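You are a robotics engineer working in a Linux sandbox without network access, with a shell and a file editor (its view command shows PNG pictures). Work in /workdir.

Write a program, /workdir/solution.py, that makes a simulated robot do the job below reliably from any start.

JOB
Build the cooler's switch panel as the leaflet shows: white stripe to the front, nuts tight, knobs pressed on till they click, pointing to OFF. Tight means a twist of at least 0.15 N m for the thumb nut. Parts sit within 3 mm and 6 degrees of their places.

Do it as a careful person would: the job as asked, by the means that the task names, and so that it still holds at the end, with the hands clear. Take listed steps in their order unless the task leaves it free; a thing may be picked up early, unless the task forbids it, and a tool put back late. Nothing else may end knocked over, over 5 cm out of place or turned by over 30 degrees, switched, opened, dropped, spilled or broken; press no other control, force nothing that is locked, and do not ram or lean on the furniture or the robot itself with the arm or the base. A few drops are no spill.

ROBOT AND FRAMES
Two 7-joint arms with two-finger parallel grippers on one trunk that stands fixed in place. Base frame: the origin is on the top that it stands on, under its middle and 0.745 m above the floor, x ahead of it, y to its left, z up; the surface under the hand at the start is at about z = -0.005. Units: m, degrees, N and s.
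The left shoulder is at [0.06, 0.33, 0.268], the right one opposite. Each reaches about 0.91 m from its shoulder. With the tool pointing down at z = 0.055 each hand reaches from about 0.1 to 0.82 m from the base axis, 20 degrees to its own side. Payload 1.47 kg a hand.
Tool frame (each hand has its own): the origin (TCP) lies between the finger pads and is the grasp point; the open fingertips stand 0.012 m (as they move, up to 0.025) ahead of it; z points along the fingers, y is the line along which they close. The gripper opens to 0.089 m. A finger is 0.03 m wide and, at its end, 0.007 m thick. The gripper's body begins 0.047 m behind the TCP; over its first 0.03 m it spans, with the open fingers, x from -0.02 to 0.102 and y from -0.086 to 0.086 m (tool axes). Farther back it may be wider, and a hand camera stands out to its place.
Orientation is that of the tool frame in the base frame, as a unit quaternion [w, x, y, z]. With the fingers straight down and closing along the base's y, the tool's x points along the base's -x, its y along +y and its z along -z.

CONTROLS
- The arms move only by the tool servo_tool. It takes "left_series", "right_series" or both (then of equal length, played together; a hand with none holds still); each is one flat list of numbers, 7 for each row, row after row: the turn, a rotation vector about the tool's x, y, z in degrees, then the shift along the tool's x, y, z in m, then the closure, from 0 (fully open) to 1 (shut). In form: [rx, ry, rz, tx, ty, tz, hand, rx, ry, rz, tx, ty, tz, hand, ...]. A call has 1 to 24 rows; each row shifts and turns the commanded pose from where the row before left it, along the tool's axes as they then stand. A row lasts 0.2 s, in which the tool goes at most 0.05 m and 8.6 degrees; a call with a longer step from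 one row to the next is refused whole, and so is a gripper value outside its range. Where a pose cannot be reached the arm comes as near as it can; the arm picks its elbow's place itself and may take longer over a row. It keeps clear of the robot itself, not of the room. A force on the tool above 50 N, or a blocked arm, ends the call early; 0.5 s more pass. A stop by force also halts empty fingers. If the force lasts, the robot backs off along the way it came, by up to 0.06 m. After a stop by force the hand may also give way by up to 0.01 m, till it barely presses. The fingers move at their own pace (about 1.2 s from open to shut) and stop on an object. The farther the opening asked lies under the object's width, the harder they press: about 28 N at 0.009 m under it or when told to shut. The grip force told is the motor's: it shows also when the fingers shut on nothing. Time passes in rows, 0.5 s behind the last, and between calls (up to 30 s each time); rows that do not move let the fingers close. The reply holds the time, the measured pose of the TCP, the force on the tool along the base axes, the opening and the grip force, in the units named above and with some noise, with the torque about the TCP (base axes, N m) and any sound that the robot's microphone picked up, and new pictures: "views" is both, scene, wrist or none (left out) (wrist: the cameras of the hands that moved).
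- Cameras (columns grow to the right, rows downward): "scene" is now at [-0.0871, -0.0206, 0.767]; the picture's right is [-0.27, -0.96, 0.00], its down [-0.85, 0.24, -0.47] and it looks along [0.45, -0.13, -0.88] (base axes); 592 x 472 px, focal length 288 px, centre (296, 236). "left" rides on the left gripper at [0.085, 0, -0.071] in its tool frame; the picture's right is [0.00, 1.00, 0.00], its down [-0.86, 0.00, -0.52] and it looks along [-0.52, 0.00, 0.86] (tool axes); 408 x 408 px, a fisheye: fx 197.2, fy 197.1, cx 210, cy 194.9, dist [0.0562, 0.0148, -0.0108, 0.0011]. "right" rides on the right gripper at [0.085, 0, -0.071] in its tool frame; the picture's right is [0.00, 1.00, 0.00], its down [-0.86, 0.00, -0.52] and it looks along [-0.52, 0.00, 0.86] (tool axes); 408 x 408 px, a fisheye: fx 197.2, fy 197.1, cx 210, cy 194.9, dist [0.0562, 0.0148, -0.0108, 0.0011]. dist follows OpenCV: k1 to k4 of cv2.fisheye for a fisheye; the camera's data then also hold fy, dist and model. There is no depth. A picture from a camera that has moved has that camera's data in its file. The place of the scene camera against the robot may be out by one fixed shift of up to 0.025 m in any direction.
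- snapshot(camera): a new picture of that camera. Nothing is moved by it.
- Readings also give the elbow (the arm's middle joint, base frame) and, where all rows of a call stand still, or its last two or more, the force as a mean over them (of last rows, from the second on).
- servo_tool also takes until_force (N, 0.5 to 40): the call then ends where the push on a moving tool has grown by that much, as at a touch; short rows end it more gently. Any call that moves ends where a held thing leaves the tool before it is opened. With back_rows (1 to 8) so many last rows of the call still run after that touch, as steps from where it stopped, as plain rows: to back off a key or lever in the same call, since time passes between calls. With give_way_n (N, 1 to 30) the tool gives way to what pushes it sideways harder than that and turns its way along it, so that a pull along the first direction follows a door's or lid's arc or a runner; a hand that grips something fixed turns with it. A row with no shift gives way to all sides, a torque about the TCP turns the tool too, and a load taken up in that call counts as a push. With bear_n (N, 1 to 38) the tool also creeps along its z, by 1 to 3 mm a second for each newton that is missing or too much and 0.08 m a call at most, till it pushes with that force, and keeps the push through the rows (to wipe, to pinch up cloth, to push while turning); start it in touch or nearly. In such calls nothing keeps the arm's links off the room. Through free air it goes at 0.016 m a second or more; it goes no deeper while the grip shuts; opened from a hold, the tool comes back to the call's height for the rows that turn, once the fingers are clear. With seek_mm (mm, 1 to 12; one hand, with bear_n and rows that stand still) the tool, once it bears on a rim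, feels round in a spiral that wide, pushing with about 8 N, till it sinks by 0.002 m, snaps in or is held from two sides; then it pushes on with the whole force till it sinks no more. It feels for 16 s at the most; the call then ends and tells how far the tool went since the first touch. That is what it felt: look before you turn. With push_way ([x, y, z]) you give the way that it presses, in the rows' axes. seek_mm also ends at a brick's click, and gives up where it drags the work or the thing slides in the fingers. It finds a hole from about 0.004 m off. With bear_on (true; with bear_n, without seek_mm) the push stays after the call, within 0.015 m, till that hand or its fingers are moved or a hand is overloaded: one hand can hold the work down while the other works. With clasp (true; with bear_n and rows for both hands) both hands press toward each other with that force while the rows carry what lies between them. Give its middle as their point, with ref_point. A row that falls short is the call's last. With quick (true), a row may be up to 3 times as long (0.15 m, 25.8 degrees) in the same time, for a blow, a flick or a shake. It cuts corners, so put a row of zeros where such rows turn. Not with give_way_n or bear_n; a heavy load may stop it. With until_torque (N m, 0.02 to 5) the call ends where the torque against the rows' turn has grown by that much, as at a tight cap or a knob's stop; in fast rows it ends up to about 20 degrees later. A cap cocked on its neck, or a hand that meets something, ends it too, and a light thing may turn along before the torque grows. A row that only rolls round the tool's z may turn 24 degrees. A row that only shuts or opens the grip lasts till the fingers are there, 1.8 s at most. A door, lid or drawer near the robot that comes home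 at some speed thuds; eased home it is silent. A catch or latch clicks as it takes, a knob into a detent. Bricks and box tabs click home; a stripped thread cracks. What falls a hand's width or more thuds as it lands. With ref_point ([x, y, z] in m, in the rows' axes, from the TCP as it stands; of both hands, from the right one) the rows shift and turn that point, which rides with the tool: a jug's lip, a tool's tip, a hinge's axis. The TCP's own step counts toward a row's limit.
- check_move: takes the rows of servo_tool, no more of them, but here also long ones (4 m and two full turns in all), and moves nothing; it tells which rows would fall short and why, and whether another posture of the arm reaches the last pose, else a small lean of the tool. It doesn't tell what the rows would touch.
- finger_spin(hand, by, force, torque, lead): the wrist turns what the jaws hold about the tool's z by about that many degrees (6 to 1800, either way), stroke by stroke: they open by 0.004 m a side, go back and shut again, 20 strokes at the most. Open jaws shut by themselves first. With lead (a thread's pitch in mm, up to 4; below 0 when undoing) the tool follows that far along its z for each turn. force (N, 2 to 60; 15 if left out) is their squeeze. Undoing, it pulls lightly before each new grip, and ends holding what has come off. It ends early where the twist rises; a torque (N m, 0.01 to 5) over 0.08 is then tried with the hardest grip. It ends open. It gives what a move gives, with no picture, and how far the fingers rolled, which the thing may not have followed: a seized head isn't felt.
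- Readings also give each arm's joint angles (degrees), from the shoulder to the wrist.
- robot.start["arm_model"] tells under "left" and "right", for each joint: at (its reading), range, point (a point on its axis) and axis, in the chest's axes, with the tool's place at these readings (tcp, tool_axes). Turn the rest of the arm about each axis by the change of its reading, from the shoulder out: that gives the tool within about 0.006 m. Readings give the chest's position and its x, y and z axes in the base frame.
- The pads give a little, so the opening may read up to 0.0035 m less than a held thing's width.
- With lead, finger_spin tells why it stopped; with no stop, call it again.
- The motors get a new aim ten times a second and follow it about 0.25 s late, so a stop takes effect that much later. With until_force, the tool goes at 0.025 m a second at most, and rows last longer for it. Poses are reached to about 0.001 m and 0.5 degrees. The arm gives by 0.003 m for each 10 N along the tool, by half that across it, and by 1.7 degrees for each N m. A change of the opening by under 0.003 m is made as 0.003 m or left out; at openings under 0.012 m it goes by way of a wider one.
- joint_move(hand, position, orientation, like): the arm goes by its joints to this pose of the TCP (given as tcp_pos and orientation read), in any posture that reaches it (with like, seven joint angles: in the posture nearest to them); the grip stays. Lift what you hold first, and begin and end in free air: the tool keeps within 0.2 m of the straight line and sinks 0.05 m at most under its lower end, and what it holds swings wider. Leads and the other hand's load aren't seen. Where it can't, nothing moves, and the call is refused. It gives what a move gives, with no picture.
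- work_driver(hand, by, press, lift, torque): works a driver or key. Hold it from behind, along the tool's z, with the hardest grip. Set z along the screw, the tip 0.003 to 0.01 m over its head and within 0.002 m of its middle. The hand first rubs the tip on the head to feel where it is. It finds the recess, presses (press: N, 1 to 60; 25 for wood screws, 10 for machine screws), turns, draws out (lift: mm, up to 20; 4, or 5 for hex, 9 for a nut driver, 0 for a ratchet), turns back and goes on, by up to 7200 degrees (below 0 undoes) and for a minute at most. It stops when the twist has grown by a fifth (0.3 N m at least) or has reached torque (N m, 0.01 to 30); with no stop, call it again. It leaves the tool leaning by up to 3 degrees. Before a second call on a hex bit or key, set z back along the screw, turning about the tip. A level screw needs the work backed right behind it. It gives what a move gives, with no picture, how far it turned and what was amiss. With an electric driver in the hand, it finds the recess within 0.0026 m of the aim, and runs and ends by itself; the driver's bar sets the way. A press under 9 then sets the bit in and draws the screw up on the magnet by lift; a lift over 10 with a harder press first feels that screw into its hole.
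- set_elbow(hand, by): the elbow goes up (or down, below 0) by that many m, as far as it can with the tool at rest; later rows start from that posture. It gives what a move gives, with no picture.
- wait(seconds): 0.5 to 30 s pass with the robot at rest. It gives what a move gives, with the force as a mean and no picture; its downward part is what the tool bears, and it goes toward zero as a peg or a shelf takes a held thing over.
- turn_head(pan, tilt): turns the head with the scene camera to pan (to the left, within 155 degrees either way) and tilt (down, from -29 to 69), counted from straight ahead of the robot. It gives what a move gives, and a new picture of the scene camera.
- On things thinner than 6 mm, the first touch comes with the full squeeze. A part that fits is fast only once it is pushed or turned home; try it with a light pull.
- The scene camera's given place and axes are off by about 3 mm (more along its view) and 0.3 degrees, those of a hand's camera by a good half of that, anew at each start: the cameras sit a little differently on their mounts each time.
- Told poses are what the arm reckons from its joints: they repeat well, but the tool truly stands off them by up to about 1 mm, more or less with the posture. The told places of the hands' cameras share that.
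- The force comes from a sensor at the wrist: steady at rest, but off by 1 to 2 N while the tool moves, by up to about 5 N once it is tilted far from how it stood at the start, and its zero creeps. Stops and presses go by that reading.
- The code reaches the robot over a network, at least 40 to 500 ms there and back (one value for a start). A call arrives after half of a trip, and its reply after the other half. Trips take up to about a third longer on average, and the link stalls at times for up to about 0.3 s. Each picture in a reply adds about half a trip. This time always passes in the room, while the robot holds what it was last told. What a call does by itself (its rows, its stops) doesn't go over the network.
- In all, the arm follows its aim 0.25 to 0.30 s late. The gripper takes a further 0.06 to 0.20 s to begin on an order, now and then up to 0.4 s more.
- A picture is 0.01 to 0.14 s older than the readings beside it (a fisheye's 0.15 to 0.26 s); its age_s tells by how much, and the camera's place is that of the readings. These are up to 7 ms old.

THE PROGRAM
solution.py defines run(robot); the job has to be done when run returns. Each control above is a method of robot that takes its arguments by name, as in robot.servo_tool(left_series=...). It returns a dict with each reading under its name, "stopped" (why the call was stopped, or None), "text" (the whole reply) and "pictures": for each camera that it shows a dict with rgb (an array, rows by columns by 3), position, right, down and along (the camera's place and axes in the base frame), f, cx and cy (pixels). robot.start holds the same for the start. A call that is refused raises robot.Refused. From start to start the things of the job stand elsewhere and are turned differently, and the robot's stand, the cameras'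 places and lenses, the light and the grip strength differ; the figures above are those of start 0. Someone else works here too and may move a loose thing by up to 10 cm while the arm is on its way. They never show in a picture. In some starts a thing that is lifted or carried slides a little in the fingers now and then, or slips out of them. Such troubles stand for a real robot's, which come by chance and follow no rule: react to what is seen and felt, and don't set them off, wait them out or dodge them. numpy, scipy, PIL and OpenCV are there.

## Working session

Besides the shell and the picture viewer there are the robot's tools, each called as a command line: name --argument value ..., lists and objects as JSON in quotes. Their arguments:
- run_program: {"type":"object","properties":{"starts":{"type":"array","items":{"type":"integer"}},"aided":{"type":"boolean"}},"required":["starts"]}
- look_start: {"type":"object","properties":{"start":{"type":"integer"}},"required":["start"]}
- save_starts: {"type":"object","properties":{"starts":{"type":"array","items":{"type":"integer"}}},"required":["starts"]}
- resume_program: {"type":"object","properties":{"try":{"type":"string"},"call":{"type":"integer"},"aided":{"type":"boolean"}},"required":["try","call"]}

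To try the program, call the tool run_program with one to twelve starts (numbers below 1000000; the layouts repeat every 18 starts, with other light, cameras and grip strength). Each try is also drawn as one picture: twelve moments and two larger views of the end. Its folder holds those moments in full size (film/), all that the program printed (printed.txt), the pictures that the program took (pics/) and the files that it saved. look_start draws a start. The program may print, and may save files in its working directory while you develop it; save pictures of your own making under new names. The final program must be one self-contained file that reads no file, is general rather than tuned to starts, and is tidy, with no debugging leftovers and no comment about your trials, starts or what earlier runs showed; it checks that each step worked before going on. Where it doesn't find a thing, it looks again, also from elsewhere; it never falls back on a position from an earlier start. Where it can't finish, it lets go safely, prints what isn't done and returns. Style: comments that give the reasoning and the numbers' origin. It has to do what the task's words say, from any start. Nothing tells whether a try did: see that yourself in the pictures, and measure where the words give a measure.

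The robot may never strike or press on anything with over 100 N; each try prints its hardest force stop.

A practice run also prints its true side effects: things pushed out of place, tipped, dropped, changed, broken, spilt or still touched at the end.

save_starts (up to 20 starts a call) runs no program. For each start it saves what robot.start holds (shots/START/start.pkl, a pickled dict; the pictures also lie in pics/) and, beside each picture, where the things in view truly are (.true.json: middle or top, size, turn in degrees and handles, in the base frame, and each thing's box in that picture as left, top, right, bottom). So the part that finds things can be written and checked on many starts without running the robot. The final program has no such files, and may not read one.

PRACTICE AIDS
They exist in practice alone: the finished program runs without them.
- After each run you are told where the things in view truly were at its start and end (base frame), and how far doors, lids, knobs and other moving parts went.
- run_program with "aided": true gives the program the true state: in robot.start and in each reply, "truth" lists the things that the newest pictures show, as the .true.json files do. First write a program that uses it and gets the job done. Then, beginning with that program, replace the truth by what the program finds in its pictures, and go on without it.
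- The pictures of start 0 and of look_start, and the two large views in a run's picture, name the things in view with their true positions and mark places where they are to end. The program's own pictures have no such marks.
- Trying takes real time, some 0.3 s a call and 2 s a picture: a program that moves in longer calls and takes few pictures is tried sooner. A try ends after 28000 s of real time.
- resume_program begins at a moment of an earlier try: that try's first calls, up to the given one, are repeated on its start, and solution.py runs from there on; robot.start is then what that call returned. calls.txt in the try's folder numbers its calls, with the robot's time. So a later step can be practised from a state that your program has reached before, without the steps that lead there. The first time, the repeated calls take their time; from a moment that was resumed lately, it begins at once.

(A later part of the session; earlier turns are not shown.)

```bash
cd /workdir; cat src/d_vision.py
```

```text
# ----------------------------------------------------------------------------
# Pictures
# ----------------------------------------------------------------------------

def camera_of(picture):
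    axes = np.c_[picture['right'], picture['down'], picture['along']]
    return pose(picture['position'], Rotation.from_matrix(axes).as_matrix())


def sample(image, uv):
    uv = np.asarray(uv, np.float32)
    return cv2.remap(image, uv[..., 0], uv[..., 1], cv2.INTER_CUBIC, borderMode=cv2.BORDER_REPLICATE)


class View:
    """One picture, with its camera's pose and with what stood in its way at the time."""

    def __init__(self, picture, told, arm, screens=(), neighbours=(), centres=np.zeros((0, 3)), radii=np.zeros(0)):
        self.picture, self.told, self.arm = picture, told, arm
        self.screens, self.neighbours, self.centres, self.radii = screens, neighbours, centres, radii
        self._rgb = None

    @property
    def rgb(self):
        if self._rgb is None:
            self._rgb = cv2.GaussianBlur(np.asarray(self.picture['rgb'], np.float32), (0, 0), 0.6)
        return self._rgb

    @property
    def camera(self):
        return self.told @ self.arm.lens_error if self.arm else self.told

    @property
    def eye(self):
        return self.camera[:3, 3]

    def pixels(self, local):
        """Pixels of points that are given in the camera's own frame."""
        p = self.picture
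        radius = norm(local[..., :2]) + 1e-12
        if p.get('model') == 'fisheye':
            angle = np.minimum(np.arctan2(radius, local[..., 2]), 1.5)
            scale = angle * np.polyval([*p['dist'][::-1], 1], angle ** 2) / radius
        else:
            scale = 1 / np.maximum(local[..., 2], 1e-3)
        # The told centre counts from the first pixel's corner, OpenCV from its middle.
        return local[..., :2] * scale[..., None] * [p['f'], p.get('fy', p['f'])] + [p['cx'] - 0.5, p['cy'] - 0.5]

    def project(self, points):
        return self.pixels(apply(inverse(self.camera), points))

    def around(self, subject):
        """The low things that may stand before or behind a shape, the subject."""
        return [thing for thing in self.neighbours
                if subject not in (None, STUD, SHAFT, thing.shape) and thing.pose is not None]

    def backdrop(self, points, subject):
        """The colour labels along the rays through some points, if the subject were not there."""
        labels, nearest = np.zeros(len(points), int), np.full(len(points), np.inf)
        for thing in self.around(subject):
            label, share = thing.cast(self.eye, points)
            labels, nearest = np.where(share < nearest, label, labels), np.minimum(share, nearest)
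        return labels

    def frames(self, points):
        """Whether points fall within the picture."""
        uv, size = self.project(points), np.array(np.shape(self.picture['rgb'])[1::-1])
        ok = ((uv > 4) & (uv < size - 5)).all(-1)
        if self.arm:
            # The fisheye's corners are black and the gripper fills its lowest quarter.
            ok &= (norm(uv - size / 2) < 205) & (uv[..., 1] < self.picture['cy'] + 100)
        return ok

    def shows(self, points, subject=None, grow=1.5 * MM):
        """Whether points, which may be those of a subject, are in plain view."""
        ok, eye = self.frames(points), self.eye
        for screen in (*self.screens, *self.around(subject)):
            if screen.pose is not None and screen.shape is not subject:
                ok[ok] = screen.cast(eye, points[ok], grow)[1] >= 1
        rays, balls = points[ok] - eye, self.centres - eye
        along = np.clip(unit(rays) @ balls.T, 0, None)
        ok[ok] = ~((norm(balls) ** 2 - along ** 2 < (self.radii + grow) ** 2) & (along < norm(rays)[:, None])).any(1)
        return ok

    def colours_near(self, point, subject):
        """The bare bench's usual colour within 0.1 m of a point, and each label's tint as it looks there."""
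        around = point + np.mgrid[-0.1:0.1:16j, -0.1:0.1:16j, 0:1].reshape(3, -1).T
        label = np.where(self.shows(around, subject), self.backdrop(around, subject), -1)
        rgb = sample(self.rgb, self.project(around)[None])[0]
        bench, tints = np.maximum(np.median(rgb[label == 0] if (label == 0).any() else rgb, 0), 1), TINTS.copy()
        for k in np.flatnonzero(np.bincount(label[label > 0]) >= 8):
            tints[k] = tint(np.median(rgb[label == k], 0), bench)
        return bench, tints


# ----------------------------------------------------------------------------
# Finding: pictures are laid together into a chart of the bench from above
# ----------------------------------------------------------------------------

def tint(rgb, bench):
    """Colours against the bench's, as lightness and two hues.  Shade only changes the first."""
    r, g, b = np.moveaxis(np.log((np.maximum(rgb, 0) / bench + 0.2) / 1.2), -1, 0)
    return np.stack([(r + g + b) / 3, r - g, (r + g) / 2 - b], -1).astype(np.float32)


TINTS = tint(PALETTE, PALETTE[0])


def blurred(image, width):
    return cv2.GaussianBlur(np.asarray(image, np.float32), (0, 0), width)


class Chart:
    """A level slice through the things on the bench, in which all views agree on them."""
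    CELL = 3 * MM

    def __init__(self, views, height, centre=(0.3, 0.0), span=(0.66, 1.08)):
        rows, columns = (2 * np.array(span) / (4 * self.CELL)).astype(int)
        self.corner = np.array([centre[0] - span[0], centre[1] - span[1], height])
        size = (4 * columns, 4 * rows)
        coarse = self.points(np.stack(np.mgrid[:rows, :columns], -1) * 4 + 1.5)
        total, self.weight = np.zeros((*size[::-1], 3), np.float32), np.full(size[::-1], 1e-9, np.float32)
        for view in views:
            shown = view.shows(coarse.reshape(-1, 3), grow=8 * MM).reshape(rows, columns)
            if shown.sum() < 30:
                continue
            sharpness = shown * (view.picture['f'] * (view.eye[2] - height) / norm(coarse - view.eye) ** 2) ** 2
            rgb = sample(view.rgb, cv2.resize(view.project(coarse), size))
            tints = tint(rgb, cv2.resize(self.bench_colour(rgb[2::4, 2::4], sharpness), size))
            weight = cv2.resize(sharpness, size, interpolation=cv2.INTER_NEAREST)
            total += tints * weight[..., None]
            self.weight += weight
        self.tints = total / self.weight[..., None]

    @staticmethod
    def bench_colour(rgb, weight):
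        """The bare bench's colour all over one view: the commonest colour, with its soft shadows."""
        logs = np.log(np.maximum(rgb, 0) + 10)

        def like(colour):
            off = logs - colour
            return (np.abs(off.mean(-1)) < 0.25) & (np.ptp(off, axis=-1) < 0.09) & (weight > 0)

        seen = logs[weight > 0]
        bare = max((like(c) for c in seen[::len(seen) // 25]), key=lambda mask: weight[mask].sum())
        usual = np.median(rgb[bare], 0)
        bare = like(np.log(usual + 10))[..., None] * np.ones(3)
        return (blurred(rgb * bare, 2.5) + 0.01 * usual) / (blurred(bare, 2.5) + 0.01) + 1e-3

    def points(self, cells):
        return self.corner + np.insert(np.asarray(cells, float), 2, 0, -1) * self.CELL

    def read(self, layer, points):
        cells = np.rint((points - self.corner)[..., :2] / self.CELL).astype(int)
        cells = np.clip(cells, 0, np.array(self.weight.shape) - 1)
        return layer[cells[..., 0], cells[..., 1]]

    def likeness(self, shape, yaw=0.0, rim=3):
        """For each cell, how like the shape with a rim of bare bench it looks there (1 at best)."""
        n = int(norm(np.maximum(-shape.low, shape.high)[:2]) / self.CELL) + rim + 1
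        grid = (self.points(np.stack(np.mgrid[-n:n + 1, -n:n + 1], -1)) - self.corner) @ turn(2, yaw)
        inside = ((grid >= shape.low) & (grid <= shape.high)).all(-1)
        label = np.zeros(inside.shape, int)
        label[inside] = shape.cast(20 * UP, grid[inside])[0]
        window = cv2.dilate(np.float32(label > 0), cv2.getStructuringElement(cv2.MORPH_ELLIPSE, (2 * rim + 1,) * 2))
        window = (window / window.sum())[..., None]
        pattern = blurred(TINTS[label], 0.8)
        mean = (pattern * window).sum((0, 1))

        def slide(image, kernel):
            return sum(cv2.filter2D(image[..., c], -1, kernel[..., c], borderType=cv2.BORDER_CONSTANT)
                       for c in range(kernel.shape[-1]))

        # Lin's concordance: 0 on any plain surface, and 1 only where the colours themselves agree.
        shared, plain = slide(self.tints, window * pattern), slide(self.tints, window * mean)
        power = slide((self.tints ** 2).sum(-1, keepdims=True), window) + (window * pattern ** 2).sum()
        return 2 * (shared - plain) / (power - 2 * plain)

    def find(self, shape, yaws, where=True, rim=3):
        """The likeness and the pose of a shape where it fits best."""
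        found = []
        for yaw in yaws:
            _, best, _, cell = cv2.minMaxLoc(self.likeness(shape, yaw, rim) * where)
            found.append((best, pose(self.points(cell[::-1]), yaw=yaw)))
        return max(found, key=first)


# ----------------------------------------------------------------------------
# Measuring: fit a shape's outline to the edges in one or more pictures
# ----------------------------------------------------------------------------

def borders(view, shape, at):
    """Outline points where one colour meets another: points, pixels, normals, both labels."""
    eye = apply(inverse(at), view.eye)
    points, tangents = shape.outline(eye)
    pixel = norm(points - eye)[:, None] / view.picture['f']
    across = unit(np.cross(tangents, points - eye)) * pixel
    # Both colours have to be over a pixel wide, or blur would merge two edges.
    probes = np.concatenate([points + s * across for s in (-1.2, -0.1, 0.1, 1.2)])
    label = shape.lit(eye, probes, at[2, :3])[0]
    label[label == 0] = view.backdrop(apply(at, probes[label == 0]), shape)
    label = label.reshape(4, -1)
    keep = (label[0] == label[1]) & (label[1] != label[2]) & (label[2] == label[3])
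    keep &= (label != LABELS.index('any')).all(0)
    keep[keep] = view.shows(apply(at, points[keep]), shape)
    points, tangents, across = points[keep], tangents[keep], across[keep]
    uv, ahead, beside = view.project(apply(at, np.array([points, points + tangents * 1e-4, points + across])))
    normal = unit(ahead - uv)[:, ::-1] * [1, -1]
    normal *= np.sign(((beside - uv) * normal).sum(1))[:, None]
    return points, uv, normal, label[1, keep], label[2, keep]


def contrast(step, before, after):
    """How strongly colour steps (points x samples x 3) go the way their labels promise."""
    promised = PALETTE[after] - PALETTE[before]
    signed = np.einsum('nkc,nc->nk', step, unit(promised))
    # Between like colours the light decides which side is brighter.
    return np.where(norm(promised)[:, None] > 60, signed, np.abs(step.sum(-1)) / np.sqrt(3))


def match(view, shape, at, reach):
    """Seeks each border point's edge within reach pixels: points, normals, pixels, weights."""
    points, uv, normal, before, after = borders(view, shape, at)
    if not len(points):
        return points, normal, uv, np.zeros(0)
    offsets = np.arange(-reach - 1, reach + 1.01, 0.5)
    profile = sample(view.rgb, uv[:, None] + offsets[:, None] * normal[:, None])
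    slope = contrast(profile[:, 2:] - profile[:, :-2], before, after)
    left, mid, right = slope[:, :-2], slope[:, 1:-1], slope[:, 2:]
    peak = (mid >= left) & (mid > right) & (mid > 0)
    best = (peak * mid * np.exp(-(offsets[2:-2] / reach) ** 2)).argmax(1)
    left, mid, right, peak = (a[np.arange(len(best)), best] for a in (left, mid, right, peak))
    found = offsets[2:-2][best] + peak * 0.25 * (left - right) / np.minimum(left - 2 * mid + right, -1e-6)
    # Grain gives slopes of about 3 grey levels a pixel.
    weight = peak * np.clip((mid - 3) / 9, 0, 1)
    return points, normal, uv + found[:, None] * normal, weight


def misfit(view, matched, at, camera=None):
    points, normal, found, _ = matched
    local = apply(inverse(view.camera if camera is None else camera) @ at, points)
    return ((view.pixels(local) - found) * normal).sum(1)


def solve(residual, weight, spread, width):
    """One robust Gauss-Newton step; spread is each unknown's prior scatter (0 keeps it fixed)."""
    spread = np.asarray(spread, float)
    x, free = np.zeros(len(spread)), np.flatnonzero(spread)
    r0 = residual(x)
    slope = np.stack([(residual(1e-5 * np.eye(len(x))[i]) - r0) / 1e-5 for i in free], 1)
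    for _ in range(5):
        weighted = slope.T * weight / (1 + ((r0 + slope @ x[free]) / width) ** 2) ** 2
        x[free] = -np.linalg.solve(weighted @ slope + np.diag(spread[free] ** -2), weighted @ r0)
    return x


ON_BENCH = (0.01, 0.01, 0, 0, 0, 0.3)
LEVEL = (0.01, 0.01, 0.01, 0, 0, 0.3)
FREE = (0.01, 0.01, 0.01, 0.2, 0.2, 0.2)


def refine(views, shape, at, spread=ON_BENCH, reaches=(5, 3, 2, 2)):
    """The pose near at that fits best, and the share of the outline that is found there."""
    quality = 0.0
    for reach in reaches:
        matched = [match(v, shape, at, reach) for v in views]
        weight = np.concatenate([m[3] for m in matched])
        if weight.sum() < 6:
            return at, 0.0

        def residual(x):
            return np.concatenate([misfit(v, m, nudged(at, x)) for v, m in zip(views, matched)])

        x = solve(residual, weight, spread, reach / 2)
        quality = np.mean(np.sqrt(weight) * (np.abs(residual(x)) < 0.9))
        at = nudged(at, x)
    return at, quality


def find_leaflet(views, chassis):
    """The leaflet's pose: the place behind the chassis where its outline lies on the most edges."""
    u = np.linspace(0.04, 0.96, 12)[:, None]
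    corners = np.array([[x, 0, z] for x, z in ((-0.21, 0), (0.21, 0), (0.21, LEAFLET.high[2]), (-0.21, LEAFLET.high[2]))])
    rim = np.concatenate([a + u * (b - a) for a, b in zip(corners, np.roll(corners, -1, 0))])
    inward = np.repeat([UP, [-1, 0, 0], -UP, [1, 0, 0]], len(u), 0) * 8 * MM
    places = apply(chassis, np.mgrid[-0.25:0.25:0.01, 0.1:0.34:0.01, 0:1].reshape(3, -1).T)
    found = []
    for yaw in yaw_of(chassis) + np.arange(-18, 18.1, 3):
        frame = pose(yaw=yaw) @ LEAFLET_LEAN
        score = 0
        for view in views:
            inner, outer = (sample(view.rgb, view.project(places[:, None] + apply(frame, rim + s * inward))) for s in (1, -1))
            # The median along each side leaves out a hand that hangs before it.
            step = np.median(np.log((np.abs(inner) + 20) / (np.abs(outer) + 20)).reshape(len(places), 4, -1, 3), 2)
            score = score + np.minimum(norm(step), 0.25).sum(1)
        found += [(score[i], shifted(frame, places[i])) for i in np.argsort(-score)[:3]]
    found.sort(key=lambda f: -f[0])
    return max((refine(views, LEAFLET_FACE, at, reaches=(6, 4, 3, 2)) for _, at in found[:6]), key=lambda f: f[1])


def calibrate(views, arms, shape, at):
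    """Finds how each hand camera really sits on its mount, and with that where the thing is.

    Views of the thing from all sides tell how a camera is turned, its own fingers tell where it is.
    """
    own = [View(dict(arm.picture, rgb=np.mean([v.picture['rgb'] for v in views if v.arm is arm], 0)), arm.mount, arm)
           for arm in arms]
    for reach in (8, 5, 3, 2, 1.5):
        near = [match(v, PADS, np.eye(4), reach) for v in own]
        far = [match(v, shape, at, min(reach, 3)) for v in views]

        def residual(x):
            lens = {arm: nudged(arm.lens_error, step) for arm, step in zip(arms, x[6:].reshape(-1, 6))}
            places = [np.eye(4)] * len(own) + [nudged(at, x[:6])] * len(views)
            return np.concatenate([misfit(v, m, p, v.told @ lens[v.arm]) for v, m, p in zip(own + views, near + far, places)])

        weight = np.concatenate([3 * m[3] for m in near] + [m[3] for m in far])
        x = solve(residual, weight, LEVEL + (0.002, 0.002, 0.002, 0.003, 0.003, 0.003) * len(arms), reach / 2)
        at = nudged(at, x[:6])
        for arm, step in zip(arms, x[6:].reshape(-1, 6)):
            arm.lens_error = nudged(arm.lens_error, step)
    note('lens', *[np.r_[a.lens_error[:3, 3] * 1000, cv2.Rodrigues(a.lens_error[:3, :3])[0].ravel() * 57.3].round(2) for a in arms], at)  #D
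    return at


def sketch(view, shape, at, points):
    """What rays through some points would meet of a shape on the bare bench: labels, places, tints."""
    eye, back = view.eye, inverse(at)
    label, share = shape.lit(apply(back, eye), apply(back, points), at[2, :3])
    bare = label == 0
    floor = apply(at, shape.rims()[0])[:, 2].min() + 2 * MM
    share[bare] = (eye[2] - floor) / np.maximum(eye[2] - points[bare, 2], MM)
    ends, tints = eye + (points - eye) * share[:, None], TINTS[label]
    # A thing shades the bench around its foot.
    tints[bare, 0] = -0.25 * np.exp(-shape.distance(apply(back, ends[bare])) / 0.012)
    return label, ends, tints


def aim(views, shape, poses, span):
    """Shifts each of some poses at one place to where it explains the colours best: gains, poses."""
    cell, inner = shape.size / 12, 18
    outer = inner + int(span / cell) + 1
    steps = np.stack(np.mgrid[-outer:outer + 1, -outer:outer + 1, 0:1], -1)[:, :, 0] * cell
    grid = apply(poses[0], shape.middle) + steps
    core = grid[outer - inner:outer + inner + 1, outer - inner:outer + inner + 1]
    gains = np.zeros((len(poses), *[2 * (outer - inner) + 1] * 2))
    for view in views:
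        bench, usual = view.colours_near(grid[outer, outer], shape)
        seen = tint(sample(view.rgb, view.project(grid)), bench)
        behind = usual[view.backdrop(grid.reshape(-1, 3), shape)].reshape(grid.shape)
        # The gain is the drop in squared error.  Gloss and blur leave the colours at about 0.7 of their strength.
        layers = np.dstack([2 * seen, np.full(grid.shape[:2], -0.7), ((0.7 * behind - 2 * seen) * behind).sum(-1)])
        layers *= view.shows(grid.reshape(-1, 3), shape).reshape(*grid.shape[:2], 1)
        for gain, at in zip(gains, poses):
            label, _, tints = sketch(view, shape, at, core.reshape(-1, 3))
            patterns = np.c_[tints, (tints ** 2).sum(1), label > 0].reshape(*core.shape[:2], 5)
            gain += sum(cv2.matchTemplate(np.float32(layers[..., k]), np.float32(patterns[..., k]), cv2.TM_CCORR)
                        for k in range(5))
    shifts = steps[inner:-inner, inner:-inner].reshape(-1, 3)
    return gains.max((1, 2)), [shifted(at, shifts[gain.argmax()]) for gain, at in zip(gains, poses)]


def colours_about(view, shape, at, points):
    """Labels, promised tints, the backdrop's labels and seen colours along rays through points of a shape's frame."""
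    label, ends, tints = sketch(view, shape, at, apply(at, points))
    shown, behind = view.shows(ends, shape), view.backdrop(ends, shape)
    return label[shown] % len(LABELS), tints[shown], behind[shown], sample(view.rgb, view.project(ends)[None])[0][shown]


def surroundings(shape):
    """Points scattered through the shape's box and 12 mm around it."""
    rim = np.array([12, 12, 0]) * MM
    return np.random.default_rng(0).uniform(shape.low - rim, shape.high + rim, (500, 3))


def resemblance(views, shape, at):
    """How well the shape at a pose explains what the views show beyond the backdrop (1 at best)."""
    samples = []
    for view in views:
        label, promised, behind, rgb = colours_about(view, shape, at, surroundings(shape))
        bare = label == 0
        if min(bare.sum(), (~bare).sum()) > 8:
            bench, usual = view.colours_near(apply(at, shape.middle), shape)
            seen, promised = tint(rgb, bench) - usual[behind], promised - usual[behind] * ~bare[:, None]
            # The hand's own shadow darkens a thing and its surroundings alike.
            seen[:, 0] -= np.clip(np.median((seen - promised)[bare, 0]), -0.15, 0.15)
            samples.append((seen, promised, np.where(bare, 1 - bare.mean(), bare.mean())))
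    if not samples:
        return 0.0
    a, b, w = map(np.concatenate, zip(*samples))
    plain = (w @ a) @ (w @ b) / w.sum()
    return 2 * (w @ (a * b).sum(1) - plain) / (w @ (a * a + b * b).sum(1) - 2 * plain)


def mark_evidence(views, shape, at, colour, otherwise):
    """Roughly how many pixels say that the shape's solids of one colour are where the pose puts them.

    Pixels that show the colour that would be there otherwise count against; hidden ones don't count.
    """
    k, total = np.flatnonzero(shape.label == LABELS.index(colour)), 0.0
    spread = np.random.default_rng(0).uniform(-0.7, 0.7, (40, 1, 3))
    points = (shape.centre[k] + spread * shape.half[k]).reshape(-1, 3)
    plain = LABELS.index(otherwise)
    way = tint(PALETTE[shape.label[k[0]]], PALETTE[plain])
    for view in views:
        label, _, _, rgb = colours_about(view, shape, at, np.concatenate([points, surroundings(shape)]))
        if (label == plain).sum() > 10:
            found = tint(rgb[label == shape.label[k[0]]], np.maximum(np.median(rgb[label == plain], 0), 1))
            scale = view.picture['f'] / norm(view.eye - at[:3, 3]) * MM
            total += np.clip(found @ way / (way @ way) - 0.2, -0.2, 1).sum() * scale ** 2
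    return total


def pointer_error(views, shape, at):
    """Degrees by which a knob's red bar is turned against a pose: the way in which its red pixels spread."""
    grid, errors = np.mgrid[-6:6.1:0.25, 1:20.1:0.25, 17.8:18].reshape(3, -1).T * MM, []
    for view in views:
        if view.shows(apply(at, grid[::40]), shape, 0).all():
            rgb = sample(view.rgb, view.project(apply(at, grid))[None])[0]
            red = tint(rgb, np.maximum(np.median(rgb, 0), 1))[:, 1]
            # The bar is redder than the knob by about 0.7, grain by 0.05.
            if red.max() > 0.15:
                (xx, xy), (_, yy) = np.cov(grid[:, :2].T, aweights=np.clip(red - 0.4 * red.max(), 0, None))
                errors.append(np.degrees(np.arctan2(-2 * xy, yy - xx)) / 2)
    return np.mean(errors or [0])
```

```bash
cd /workdir; cat src/e_body.py src/f_arm.py
```

```text
# ----------------------------------------------------------------------------
# The robot's body: kinematics and a coat of balls for clearance
# ----------------------------------------------------------------------------

# Steps from joint to joint with all joints at zero, worked out from arm_model.
# The left arm is the right one's mirror image.
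SHOULDER = {'left': np.array([0.06, 0.33, 0.268]), 'right': np.array([0.06, -0.33, 0.268])}
SENSE = {'left': np.array([-1, 1, -1, 1, -1, 1, -1]), 'right': np.ones(7)}
STEPS = np.array([[0, 0, 0], [0, 0, 0], [0, 0, 293], [52.5, 0, 0], [-77.5, 0, 342.5], [0, 0, 0], [-76, 0, 97]]) * MM
TOOL_LENGTH = 0.1498
RANGES = np.array([[-175, 175], [-116, 118], [-175, 175], [-3, 181], [-175, 175], [-95, 178], [-175, 175]])

# Link (7 is the tool), centre and radius in mm, laid over pictures of the arms.
BALLS = np.array([
    (0, 0, 0, -255, 62), (0, 0, 0, -200, 48), (0, 0, 0, -150, 48), (0, 0, 0, -100, 50), (0, 0, 0, -50, 52),
    (0, 0, -15, 0, 55), (0, 0, 30, 0, 55),
    (1, 0, 70, 0, 54), (1, 0, 82, 60, 40), (1, 0, 72, 125, 50), (1, 0, 30, 135, 52), (1, 0, 0, 150, 52),
    (2, 0, 0, -80, 48), (2, 20, 0, -40, 50), (2, 52, 25, 0, 52), (2, 52, -25, 0, 50),
    (3, 0, -62, 0, 46), (3, -35, -70, 55, 36), (3, -75, -58, 115, 44), (3, -77, 0, 108, 50),
    (4, 0, 0, -175, 46), (4, 0, 0, -125, 46), (4, 0, -48, -70, 38), (4, 0, -55, 0, 40),
    (5, 0, 0, 0, 45), (5, -76, 0, -22, 46), (5, -76, 0, 15, 44), (5, -76, 0, 55, 42),
    (7, 0, 0, -145, 42), (7, 0, 0, -110, 42), (7, -38, 0, -97, 24), (7, 0, 30, -70, 24), (7, 0, -30, -70, 24),
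    (7, 90, 0, -86, 23), (7, 58, 0, -108, 14),
])
HAND = BALLS[BALLS[:, 0] == 7]
PILLAR = Shape(cyl('white', 64, 0, 22), cyl('white', 48, 0, 260), box('white', -105, 0, -28, 28, 15, 50))
FOOTPLATE = Shape(box('slate', -88, 78, -67, 67, -15, 0))
MAST = Shape(cyl('grey', 54, -15, 48), cyl('black', 44, 48, 85), box('black', -70, 68, -23, 23, 85, 104),
             cyl('black', 36, 88, 114, x=-78))
POLE = Shape(box('black', -16, 16, -16, 16, 0, 660), box('black', -100, 120, -110, 110, 640, 800))
POLE_POSE = pose([0, 0, 0.1], turn(1, -14))


def finger_balls(gap):
    """Rows like those of BALLS for the fingertips with 4 mm of their way, the fingers and the knuckles."""
    g, tip = gap / 2 / MM, fingertip(gap) / MM
    half = [(x, g + y, tip, 0) for x in (-15, -7.5, 0, 7.5, 15) for y in (-4, 0, 3.5, 7)]
    half += [(x, g + 6, tip - z, 6) for x in (-10, 0, 10) for z in (24, 36)] + [(0, g * 0.6 + 36, -48, 22)]
    return np.array([(7, x, s * y, z, radius) for x, y, z, radius in half for s in (1, -1)])


def link_frames(side, joints):
    """Origins (..., 8, 3) and axes (..., 8, 3, 3) of the seven links and the tool."""
    joints = np.asarray(joints) * SENSE[side]
    origin, axes, origins, frames = SHOULDER[side], np.eye(3), [], []
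    for i in range(7):
        origin = origin + axes @ STEPS[i]
        axes = axes @ turn(2 - i % 2, joints[..., i])
        origins.append(np.broadcast_to(origin, axes.shape[:-1]))
        frames.append(axes)
    origins.append(origin + axes[..., 2] * TOOL_LENGTH)
    frames.append(axes * [-1, -1, 1])
    return np.stack(origins, -2), np.stack(frames, -3)


def tool_at(side, joints):
    origins, frames = link_frames(side, joints)
    return pose(origins[7], frames[7])


def ball_centres(side, joints, balls=BALLS):
    origins, frames = link_frames(side, joints)
    link, local = balls[:, 0].astype(int), balls[:, 1:4] * MM
    local[link < 7, 1] *= SENSE[side][0]
    return origins[..., link, :] + np.einsum('...nij,nj->...ni', frames[..., link, :, :], local)


def postures(side, tool, rolls=np.arange(-168, 169, 4.0)):
    """All joint sets that give a tool pose, solved exactly for a row of last-joint angles."""
    axes6 = (tool[:3, :3] * [-1, -1, 1]) @ turn(2, -rolls)
    wrist = tool[:3, 3] - tool[:3, 2] * TOOL_LENGTH - axes6 @ STEPS[6] - SHOULDER[side]
    upper, fore = STEPS[2] + STEPS[3], STEPS[4]

    def slope(v):
        return np.degrees(np.arctan2(v[..., 0], v[..., 2]))

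    found = []
    with np.errstate(invalid='ignore'):
        cos = (norm(wrist) ** 2 - norm(upper) ** 2 - norm(fore) ** 2) / (2 * norm(upper) * norm(fore))
        q4 = np.degrees(np.arccos(cos)) + slope(upper) - slope(fore)
        in4, in6 = turn(1, -q4) @ upper + fore, np.einsum('nji,nj->ni', axes6, wrist)
        bend = np.degrees(np.arcsin(-in6[:, 1] / in4[:, 0]))
        for q5 in (bend, 180 - bend):
            q6 = slope(np.einsum('nij,nj->ni', turn(2, -q5), in4)) - slope(in6)
            m = axes6 @ turn(1, -q6) @ turn(2, -q5) @ turn(1, -q4)
            for s in (1, -1):
                q1, q3 = np.degrees(np.arctan2([s * m[:, 1, 2], s * m[:, 2, 1]], [s * m[:, 0, 2], -s * m[:, 2, 0]]))
                found.append(np.c_[q1, s * np.degrees(np.arccos(m[:, 2, 2])), q3, q4, q5, q6, rolls])
        joints = wrap(np.concatenate(found))
    return joints[slack(joints) > 6] * SENSE[side]


def slack(joints):
    """Degrees left to the nearest joint's end."""
    return np.minimum(joints - RANGES[:, 0], RANGES[:, 1] - joints).min(-1)


def flipped(joints):
    """Whether the wrist is turned over, which brings the hand 0.15 m nearer to its pillar."""
    return joints[..., 5] < 0


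def self_gap(centres):
    """Room between an arm's forearm and hand on one side and its pillar and upper arm on the other."""
    near, far = BALLS[:, 0] <= 1, BALLS[:, 0] >= 4
    between = norm(centres[..., near, None, :] - centres[..., None, far, :])
    return (between - (BALLS[near, 4, None] + BALLS[far, 4]) * MM).min((-1, -2))


def downward(yaw, pitch=0.0):
    """Tool axes with the fingers down, the camera behind them, leaning ahead by pitch."""
    return turn(2, yaw) @ turn(1, -pitch) @ np.diag([-1.0, 1, -1])


# ----------------------------------------------------------------------------
# The room and the arms.  The robot's own controls don't see the room, so every
# posture and every way is checked here first.
# ----------------------------------------------------------------------------

class Room:
    """What is known of the surroundings."""

    def __init__(self, robot):
        self.height = -0.005  # The bench top as told, until the cameras have measured it.
        feet = [pose(at * [1, 1, 0]) for at in SHOULDER.values()]
        self.body = [*(Thing('pillar', PILLAR, at) for at in feet), Thing('mast', MAST, pose()), Thing('pole', POLE, POLE_POSE)]
        self.footplates = [Thing('footplate', FOOTPLATE, at) for at in feet]  # Parts may stand over their edges.
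        self.wall, self.leaflet = Thing('wall', WALL), Thing('leaflet', LEAFLET)
        self.chassis, self.parts = Thing('chassis', CHASSIS_IN_JIG), all_parts()
        self.doing, self.mishaps = None, []  # The grasp of this step, and of each that went wrong.
        self.heard = ''  # The sounds since the last part was brought to its seat.
        self.arms = [Arm(robot, self, side) for side in SHOULDER]

    def things(self, but=None):
        """All that lies or stands on the bench."""
        return [t for t in (self.leaflet, self.chassis, *self.parts) if t.pose is not None and t is not but]

    def gaps(self, centres, radii, but=None):
        """The room that a set of balls has to spare, with one column for each obstacle."""
        # Big balls are links, whose place the servo may shift; the fingertips go where they are told.
        margin = np.where(radii > 0.03, 0.02, np.where(radii > 0.01, 0.005, 0.001))
        columns = [centres[..., 2] - self.height - radii - margin]
        columns += [t.gap(centres, radii + margin) for t in self.things(but)]
        # The robot's own guard halts a hand 10 to 25 mm from a pillar and up to 8 mm from the pole.
        columns += [t.gap(centres, radii + {PILLAR: 0.013, POLE: 0.01, MAST: 0.007}[t.shape]) for t in self.body]
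        if self.wall.pose is not None:
            columns.append(self.wall.gap(centres, radii + 0.03))
        return np.stack(columns, -1).min(-2)

    def view(self, picture, arm=None, joints=None):
        """The view of a picture just taken or, with joints, of one that arm could take from there."""
        screens = self.body + [t for t in self.things() if t is self.leaflet]
        neighbours = [self.chassis, *self.parts, *self.footplates, *self.body[:3]]
        centres, radii, told = [], [], camera_of(picture)
        for a in self.arms:
            at = joints if a is arm and joints is not None else a.joints
            balls = BALLS[BALLS[:, 0] < 5] if a is arm else BALLS
            centres.append(ball_centres(a.side, at, balls))
            radii.append(balls[:, 4] * MM)
            screens.append(Thing('fingers', finger_shape(a.gap), a.tool if at is a.joints else tool_at(a.side, at)))
            if a.load:
                screens.append(Thing(a.load.name, a.load.shape, a.load.pose))
                neighbours.remove(a.load)
        if joints is not None:
            told = tool_at(arm.side, joints) @ arm.mount
        return View(picture, told, arm, screens, neighbours, np.concatenate(centres), np.concatenate(radii))


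def rows_between(start, target, step):
    """Servo rows, without the closure, along the straight line between two poses."""
    twist = Rotation.from_matrix(start[:3, :3].T @ target[:3, :3]).as_rotvec()
    way = start[:3, :3].T @ (target[:3, 3] - start[:3, 3])
    count = int(np.ceil(max(norm(way) / step, np.degrees(norm(twist)) / 8, 0.5)))
    return [[*np.degrees(twist / count), *Rotation.from_rotvec(-twist * i / count).apply(way / count)]
            for i in range(count)]


STILL = [0.0] * 6
OPEN = 0.089
# How far a degree of each joint moves the hand, against a degree of the first.
WEIGHTS = np.array([1, 1, 0.8, 0.8, 0.6, 0.6, 0.35])
# Joints two to six of a waiting arm: the hand 0.58 m high, out of the other's way; the
# whole arm under the shelf; the hand 0.19 m from its pillar, which lets it pass the mast.
DRAWN_UP, DUCKED, FOLDED = (-22, 0, 75, 0, 127), (-25, 0, 130, 0, 75), (-58, 0, 144, 0, 94)


class Arm:
    def __init__(self, robot, room, side):
        self.robot, self.room, self.side = robot, room, side
        self.read(robot.start)
        self.closure = 0.0
        self.picture = robot.start['pictures'][side]
        self.mount = inverse(self.tool) @ camera_of(self.picture)
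        self.lens_error = np.eye(4)
        self.load, self.in_hand, self.grasp = None, None, None
        self.column = Thing('waiting arm', Shape(cyl('white', 84, 200, 850)), pose(SHOULDER[side] * [1, 1, 0]))
        self.random, self.trail = np.random.default_rng(0), []

    @property
    def other(self):
        return next(a for a in self.room.arms if a is not self)

    def read(self, reply):
        w, x, y, z = reply[self.side + '_orientation']
        self.tool = pose(reply[self.side + '_tcp_pos'], Rotation.from_quat([x, y, z, w]).as_matrix())
        self.joints = np.array(reply[self.side + '_joint angles'])
        self.force = np.array(reply[self.side + '_wrist_force'])
        self.twist = reply[self.side + '_torque'][2]
        self.gap = reply[self.side + '_finger_gap']

    def call(self, control, **arguments):
        try:
            reply = getattr(self.robot, control)(**arguments)
        except self.robot.Refused as refusal:
            raise NoWay(f'the {self.side} arm refuses a move: {refusal}') from refusal
        self.room.heard += reply.get('heard') or ''
        for arm in self.room.arms:
            arm.read(reply)
        for arm in self.room.arms:
            part = arm.load
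            if part:
                part.pose = arm.tool @ arm.in_hand
                if 'left the tool' in reply['text'] or arm.gap < arm.grasp.hold.width - 4 * MM:
                    arm.load = None
                    part.drop()
                    raise Slip(f'the {part.name} slipped out of the fingers')
        return reply

    def series(self, rows):
        return {self.side + '_series': [float(v) for row in rows for v in (*row, self.closure)]}

    def servo(self, rows, **options):
        """Plays rows.  A stop is trouble unless the call asked for it."""
        for i in range(0, len(rows), 24):
            reply = self.call('servo_tool', **self.series(rows[i:i + 24]), **options)
            if reply['stopped']:
                if 'asked' not in reply['stopped'] and 'seek_mm' not in options:
                    raise Trouble(reply['stopped'])
                break
        return reply

    def can_slide(self, target):
        rows = rows_between(self.tool, target, 0.03)
        text = self.robot.check_move(**self.series(rows))['text']  #D
        if 'fall short' in text: note('SHORT', self.joints.round(), text[-260:].replace('\n', ' '))  #D
        return 'fall short' not in text  #D
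        return 'fall short' not in self.robot.check_move(**self.series(rows))['text']

    def slide(self, target, step=0.02, **options):
        """A straight move.  It is checked first: after falling short, the arm would be off in all later rows."""
        if not self.can_slide(target):
            raise NoWay(f'the {self.side} hand does not reach far enough')
        return self.servo(rows_between(self.tool, target, step), **options)

    def settle(self, target, tolerance=0.25 * MM):
        """Brings the tool over target more finely than one move does.

        The joints stick through steps under a millimetre, so each correction goes by
        way of a point 5 mm higher and a little aside, which sets them all sliding alike.
        """
        outward = unit((target[:3, 3] - SHOULDER[self.side]) * [1, 1, 0])
        detour = nudged(target, [*(5 * UP + 2 * np.cross(UP, outward)) * MM, 0, 0, 0.02])
        start = self.tool
        for _ in range(5):
            self.servo(rows_between(start, detour, 0.02) + rows_between(detour, target, 0.003))
            if norm((self.tool - target)[:2, 3]) < tolerance:
                break
            # Part of what is left is chance, and would come back reversed if all of it were corrected.
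            start = shifted(self.tool, 0.4 * (target - self.tool)[:3, 3])

    def shift(self, by, step=0.02, **options):
        return self.servo(rows_between(self.tool, shifted(self.tool, by), step), **options)

    def roll(self, degrees, step=24, **options):
        count = int(abs(degrees) / step) + 1
        return self.servo([[0, 0, degrees / count, 0, 0, 0]] * count, **options)

    def grip(self, gap):
        self.closure = float(np.clip(1 - gap / OPEN, 0, 1))
        self.servo([STILL])

    def look(self, target=None):
        """A picture from the hand, here or at target.  It lags by a quarter second, hence the rows of rest."""
        rows = [STILL] if target is None else rows_between(self.tool, target, 0.02) + [STILL] * 2
        return self.room.view(self.servo(rows, views='wrist')['pictures'][self.side], self)

    def study(self, point):
        """Views of a point from here and from as nearly straight over it as there is room.

        From straight over, errors of height and shaded sides don't shift what is seen.
        """
        here, views = self.tool, [self.look()]
        for share in (1, 0.5, 0.25):
            by = share * (point - views[0].eye) * [1, 1, 0]
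            over, in_view = shifted(here, by), views[0].frames(point - by + 0.02 * HEXAGON).all()
            if in_view and self.slid_posture(self.joints, over, self.gap) is not None and self.can_slide(over):
                views.append(self.look(over))
                self.shift((here - self.tool)[:3, 3])
                break
        return views

    def spare(self, joints, gap, work=None):
        """The room to spare in each of some postures, with one column for each obstacle.

        The part that is worked on counts neither as an obstacle nor as a load.
        """
        balls = [BALLS[9:], finger_balls(gap)]
        if self.load and not work:
            points = self.load.shape.rims()[0]
            balls.append([(7, *p, 2) for p in apply(self.in_hand, points[::len(points) // 60 + 1]) / MM])
        balls = np.concatenate(balls)
        centres, radii = ball_centres(self.side, joints, balls), balls[:, 4] * MM
        gaps = self.room.gaps(centres, radii, work or self.load)
        # The robot's own guard sets in where the balls are 16 to 22 mm apart.
        return np.c_[gaps, self.other.column.gap(centres, radii).min(-1), self_gap(ball_centres(self.side, joints)) - 0.02]

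    def between(self, joints, others):
        """The least room between this arm in each of some postures and the other in any of its."""
        balls = BALLS[5:]  # The pillars stand still, and count as part of the room.
        theirs = ball_centres(self.other.side, np.atleast_2d(others), balls)
        radii = (balls[:, 4:] + np.tile(balls[:, 4], len(theirs))) * MM
        return np.array([(cdist(centres, theirs.reshape(-1, 3)) - radii).min()
                         for centres in ball_centres(self.side, np.atleast_2d(joints), balls)])

    def plain_postures(self, count, heights, pitches=(0,)):
        """Random postures with the whole arm in one upright plane."""
        found = []
        while len(found) < count:
            place = SHOULDER[self.side] * [1, 1, 0] + [self.random.uniform(0.2, 0.55), 0, self.random.uniform(*heights)]
            joints = postures(self.side, pose(place, downward(180, self.random.choice(pitches))), np.zeros(1))
            for q in np.repeat(joints[np.abs(joints[:, 4]) < 1][:1], 4, 0):
                q[[0, 6]] = self.random.uniform(-160, 160, 2)
                found.append(q)
        return np.array(found)

    def swings(self, bend, roll, step):
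        """One bend of the arm, swung all round by its first joint."""
        return np.array([[q, *bend, roll] for q in self.joints[0] + np.arange(-300, 301, step) if abs(q) < 165])

    def nearest_posture(self, tool, like):
        joints = postures(self.side, tool, np.clip(like[6] * SENSE[self.side][6] + np.arange(-30, 30.1), -168, 168))
        return joints[np.abs(joints - like).sum(1).argmin()] if len(joints) else None

    def slid_posture(self, start, tool, gap, work=None):
        """The posture in which a short straight move from start ends, or None if it is not clear and smooth."""
        joints = self.nearest_posture(tool, start)
        if joints is None or np.abs(joints - start).max() > 45:
            return None
        return joints if self.spare(np.linspace(start, joints, 4)[1:], gap, work).min() >= 0 else None

    def route(self, goal, barred):
        """Postures that lead to goal by straight, clear joint moves (a lazily checked road map)."""
        def spare(joints):
            apart_by = self.between(joints, self.other.joints) - 0.05
            # Loose parts are 40 mm tall at most, and may have been moved since they were seen.
            aloft = link_frames(self.side, joints)[0][:, 7, 2] - self.room.height - 0.09
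            return np.c_[self.spare(joints, self.gap), apart_by, aloft]

        def clear(a, b):
            way = np.linspace(a, b, int(np.abs((b - a) * WEIGHTS).max() / 3) + 3)
            gaps, (tips, axes) = spare(way), (links[:, 7] for links in link_frames(self.side, way))
            # joint_move takes a way of its own if the straight one swings 0.2 m wide or sinks 0.05 m.
            direct = cdist(tips, np.linspace(tips[0], tips[-1], 20)).min(1).max() < 0.16
            direct &= tips[:, 2].min() > min(tips[0, 2], tips[-1, 2]) - 0.035
            # It refuses to tip a load by 35 degrees on the way.
            leans = np.degrees(np.arccos(np.clip(-axes[:, 2, 2], -1, 1)))
            direct &= not self.load or leans.max() < max(leans[0], leans[-1]) + 20
            return direct and (gaps >= np.minimum(np.minimum(gaps[0], gaps[-1]) - 0.003, 0.015)).all()

        if self.between(goal, self.other.joints)[0] < 0.015:
            raise NoWay('the arms are in each other\'s way')
        ends = np.array([self.joints, goal])
        raised = [self.nearest_posture(shifted(tool_at(self.side, q), lift * UP + aside), q)
                  for q in ends for lift in (0.03, 0.1, 0.22) for aside in (0, *0.11 * HEXAGON)]
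        plain = self.plain_postures(200, (0.12, 0.5))
        plain[::2, 6] = ends[self.random.integers(2, size=len(plain[::2])), 6]
        stops = np.vstack([*(q for q in raised if q is not None), plain, np.linspace(*ends, 5)[1:-1], *self.trail[-10:],
                           self.swings(DRAWN_UP, goal[6], 30), *(self.swings(FOLDED, roll, 30) for roll in (-100, 100))])
        nodes = np.concatenate([ends, stops[spare(stops).min(1) > 0.01]])
        # Low ways are preferred, since a part may slip out of the fingers.
        heights = link_frames(self.side, nodes)[0][:, 7, 2]
        cost = cdist(nodes * WEIGHTS, nodes * WEIGHTS) + 20 + 100 * (heights + heights[:, None])
        for a, b in barred:
            cost[np.ix_(norm(nodes - a) < 10, norm(nodes - b) < 10)] = 0
        passed = np.zeros(cost.shape, bool)
        for attempt in range(400):
            # As long moves keep failing, chains of short ones are favoured, which thread narrow passages.
            before, path = dijkstra(cost ** min(1 + attempt // 40, 4), indices=0, return_predecessors=True)[1], [1]
            if before[1] < 0:
                break
            while path[0]:
                path.insert(0, before[path[0]])
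            for a, b in zip(path, path[1:]):
                passed[a, b] = passed[a, b] or clear(nodes[a], nodes[b])
                if not passed[a, b]:
                    cost[a, b] = cost[b, a] = 0
                    break
            else:
                short = [0]
                while short[-1] != 1:
                    a = short[-1]
                    short.append(next(b for b in path[::-1] if passed[a, b] or cost[a, b] and clear(nodes[a], nodes[b])))
                return nodes[short[1:]]
        raise NoWay(f'the {self.side} arm has no clear way')

    def follow(self, goal, tolerance=0.5):
        """Moves through free air into the posture goal, while the other arm stays put."""
        barred = []
        for _ in range(4):
            if np.abs(goal - self.joints).max() < tolerance:
                return
            for joints in self.route(goal, barred):
                tool = tool_at(self.side, joints)
                x, y, z, w = Rotation.from_matrix(tool[:3, :3]).as_quat().tolist()
                try:
                    reply = self.call('joint_move', hand=self.side, position=tool[:3, 3].tolist(),
                                      orientation=[w, x, y, z], like=joints.tolist())
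                except NoWay:
                    note('refused', self.side, self.joints, joints)  #D
                    barred.append((self.joints, joints))
                    break
                self.trail.append(joints)  # The way in through a narrow passage is also the way out.
                note('move', self.side, tool[:3, 3], joints.round(), 'off', np.abs(joints - self.joints).max())  #D
                if reply['stopped']:
                    raise Trouble(reply['stopped'])
            else:
                return
        raise NoWay(f'the {self.side} arm refuses the move')

    def travel(self, goal):
        """Moves into the posture goal.  Only one arm is out at a time: the other draws up first."""
        self.other.withdraw(np.linspace(self.joints, goal, 6))
        self.follow(goal)

    def withdraw(self, others):
        """Goes to wait, swung as little as will keep clear of some postures of the other arm."""
        joints = np.concatenate([self.swings(bend, self.joints[6], 15) for bend in (DRAWN_UP, DUCKED, FOLDED)])
        joints = joints[self.spare(joints, self.gap).min(1) > 0.005]
        price = np.abs(joints[:, 0] - self.joints[0]) + joints[:, 3] + 150 * (joints[:, 0] > 105)  # That is behind the mast.
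        price -= 4000 * np.minimum(self.between(joints, others[[0, -1]]), 0.08) + 2000 * self.between(joints, others).clip(0, 0.08)
        for choice in joints[np.argsort(price)[:8]]:
            with suppress(NoWay):
                return self.follow(choice, 6)
```

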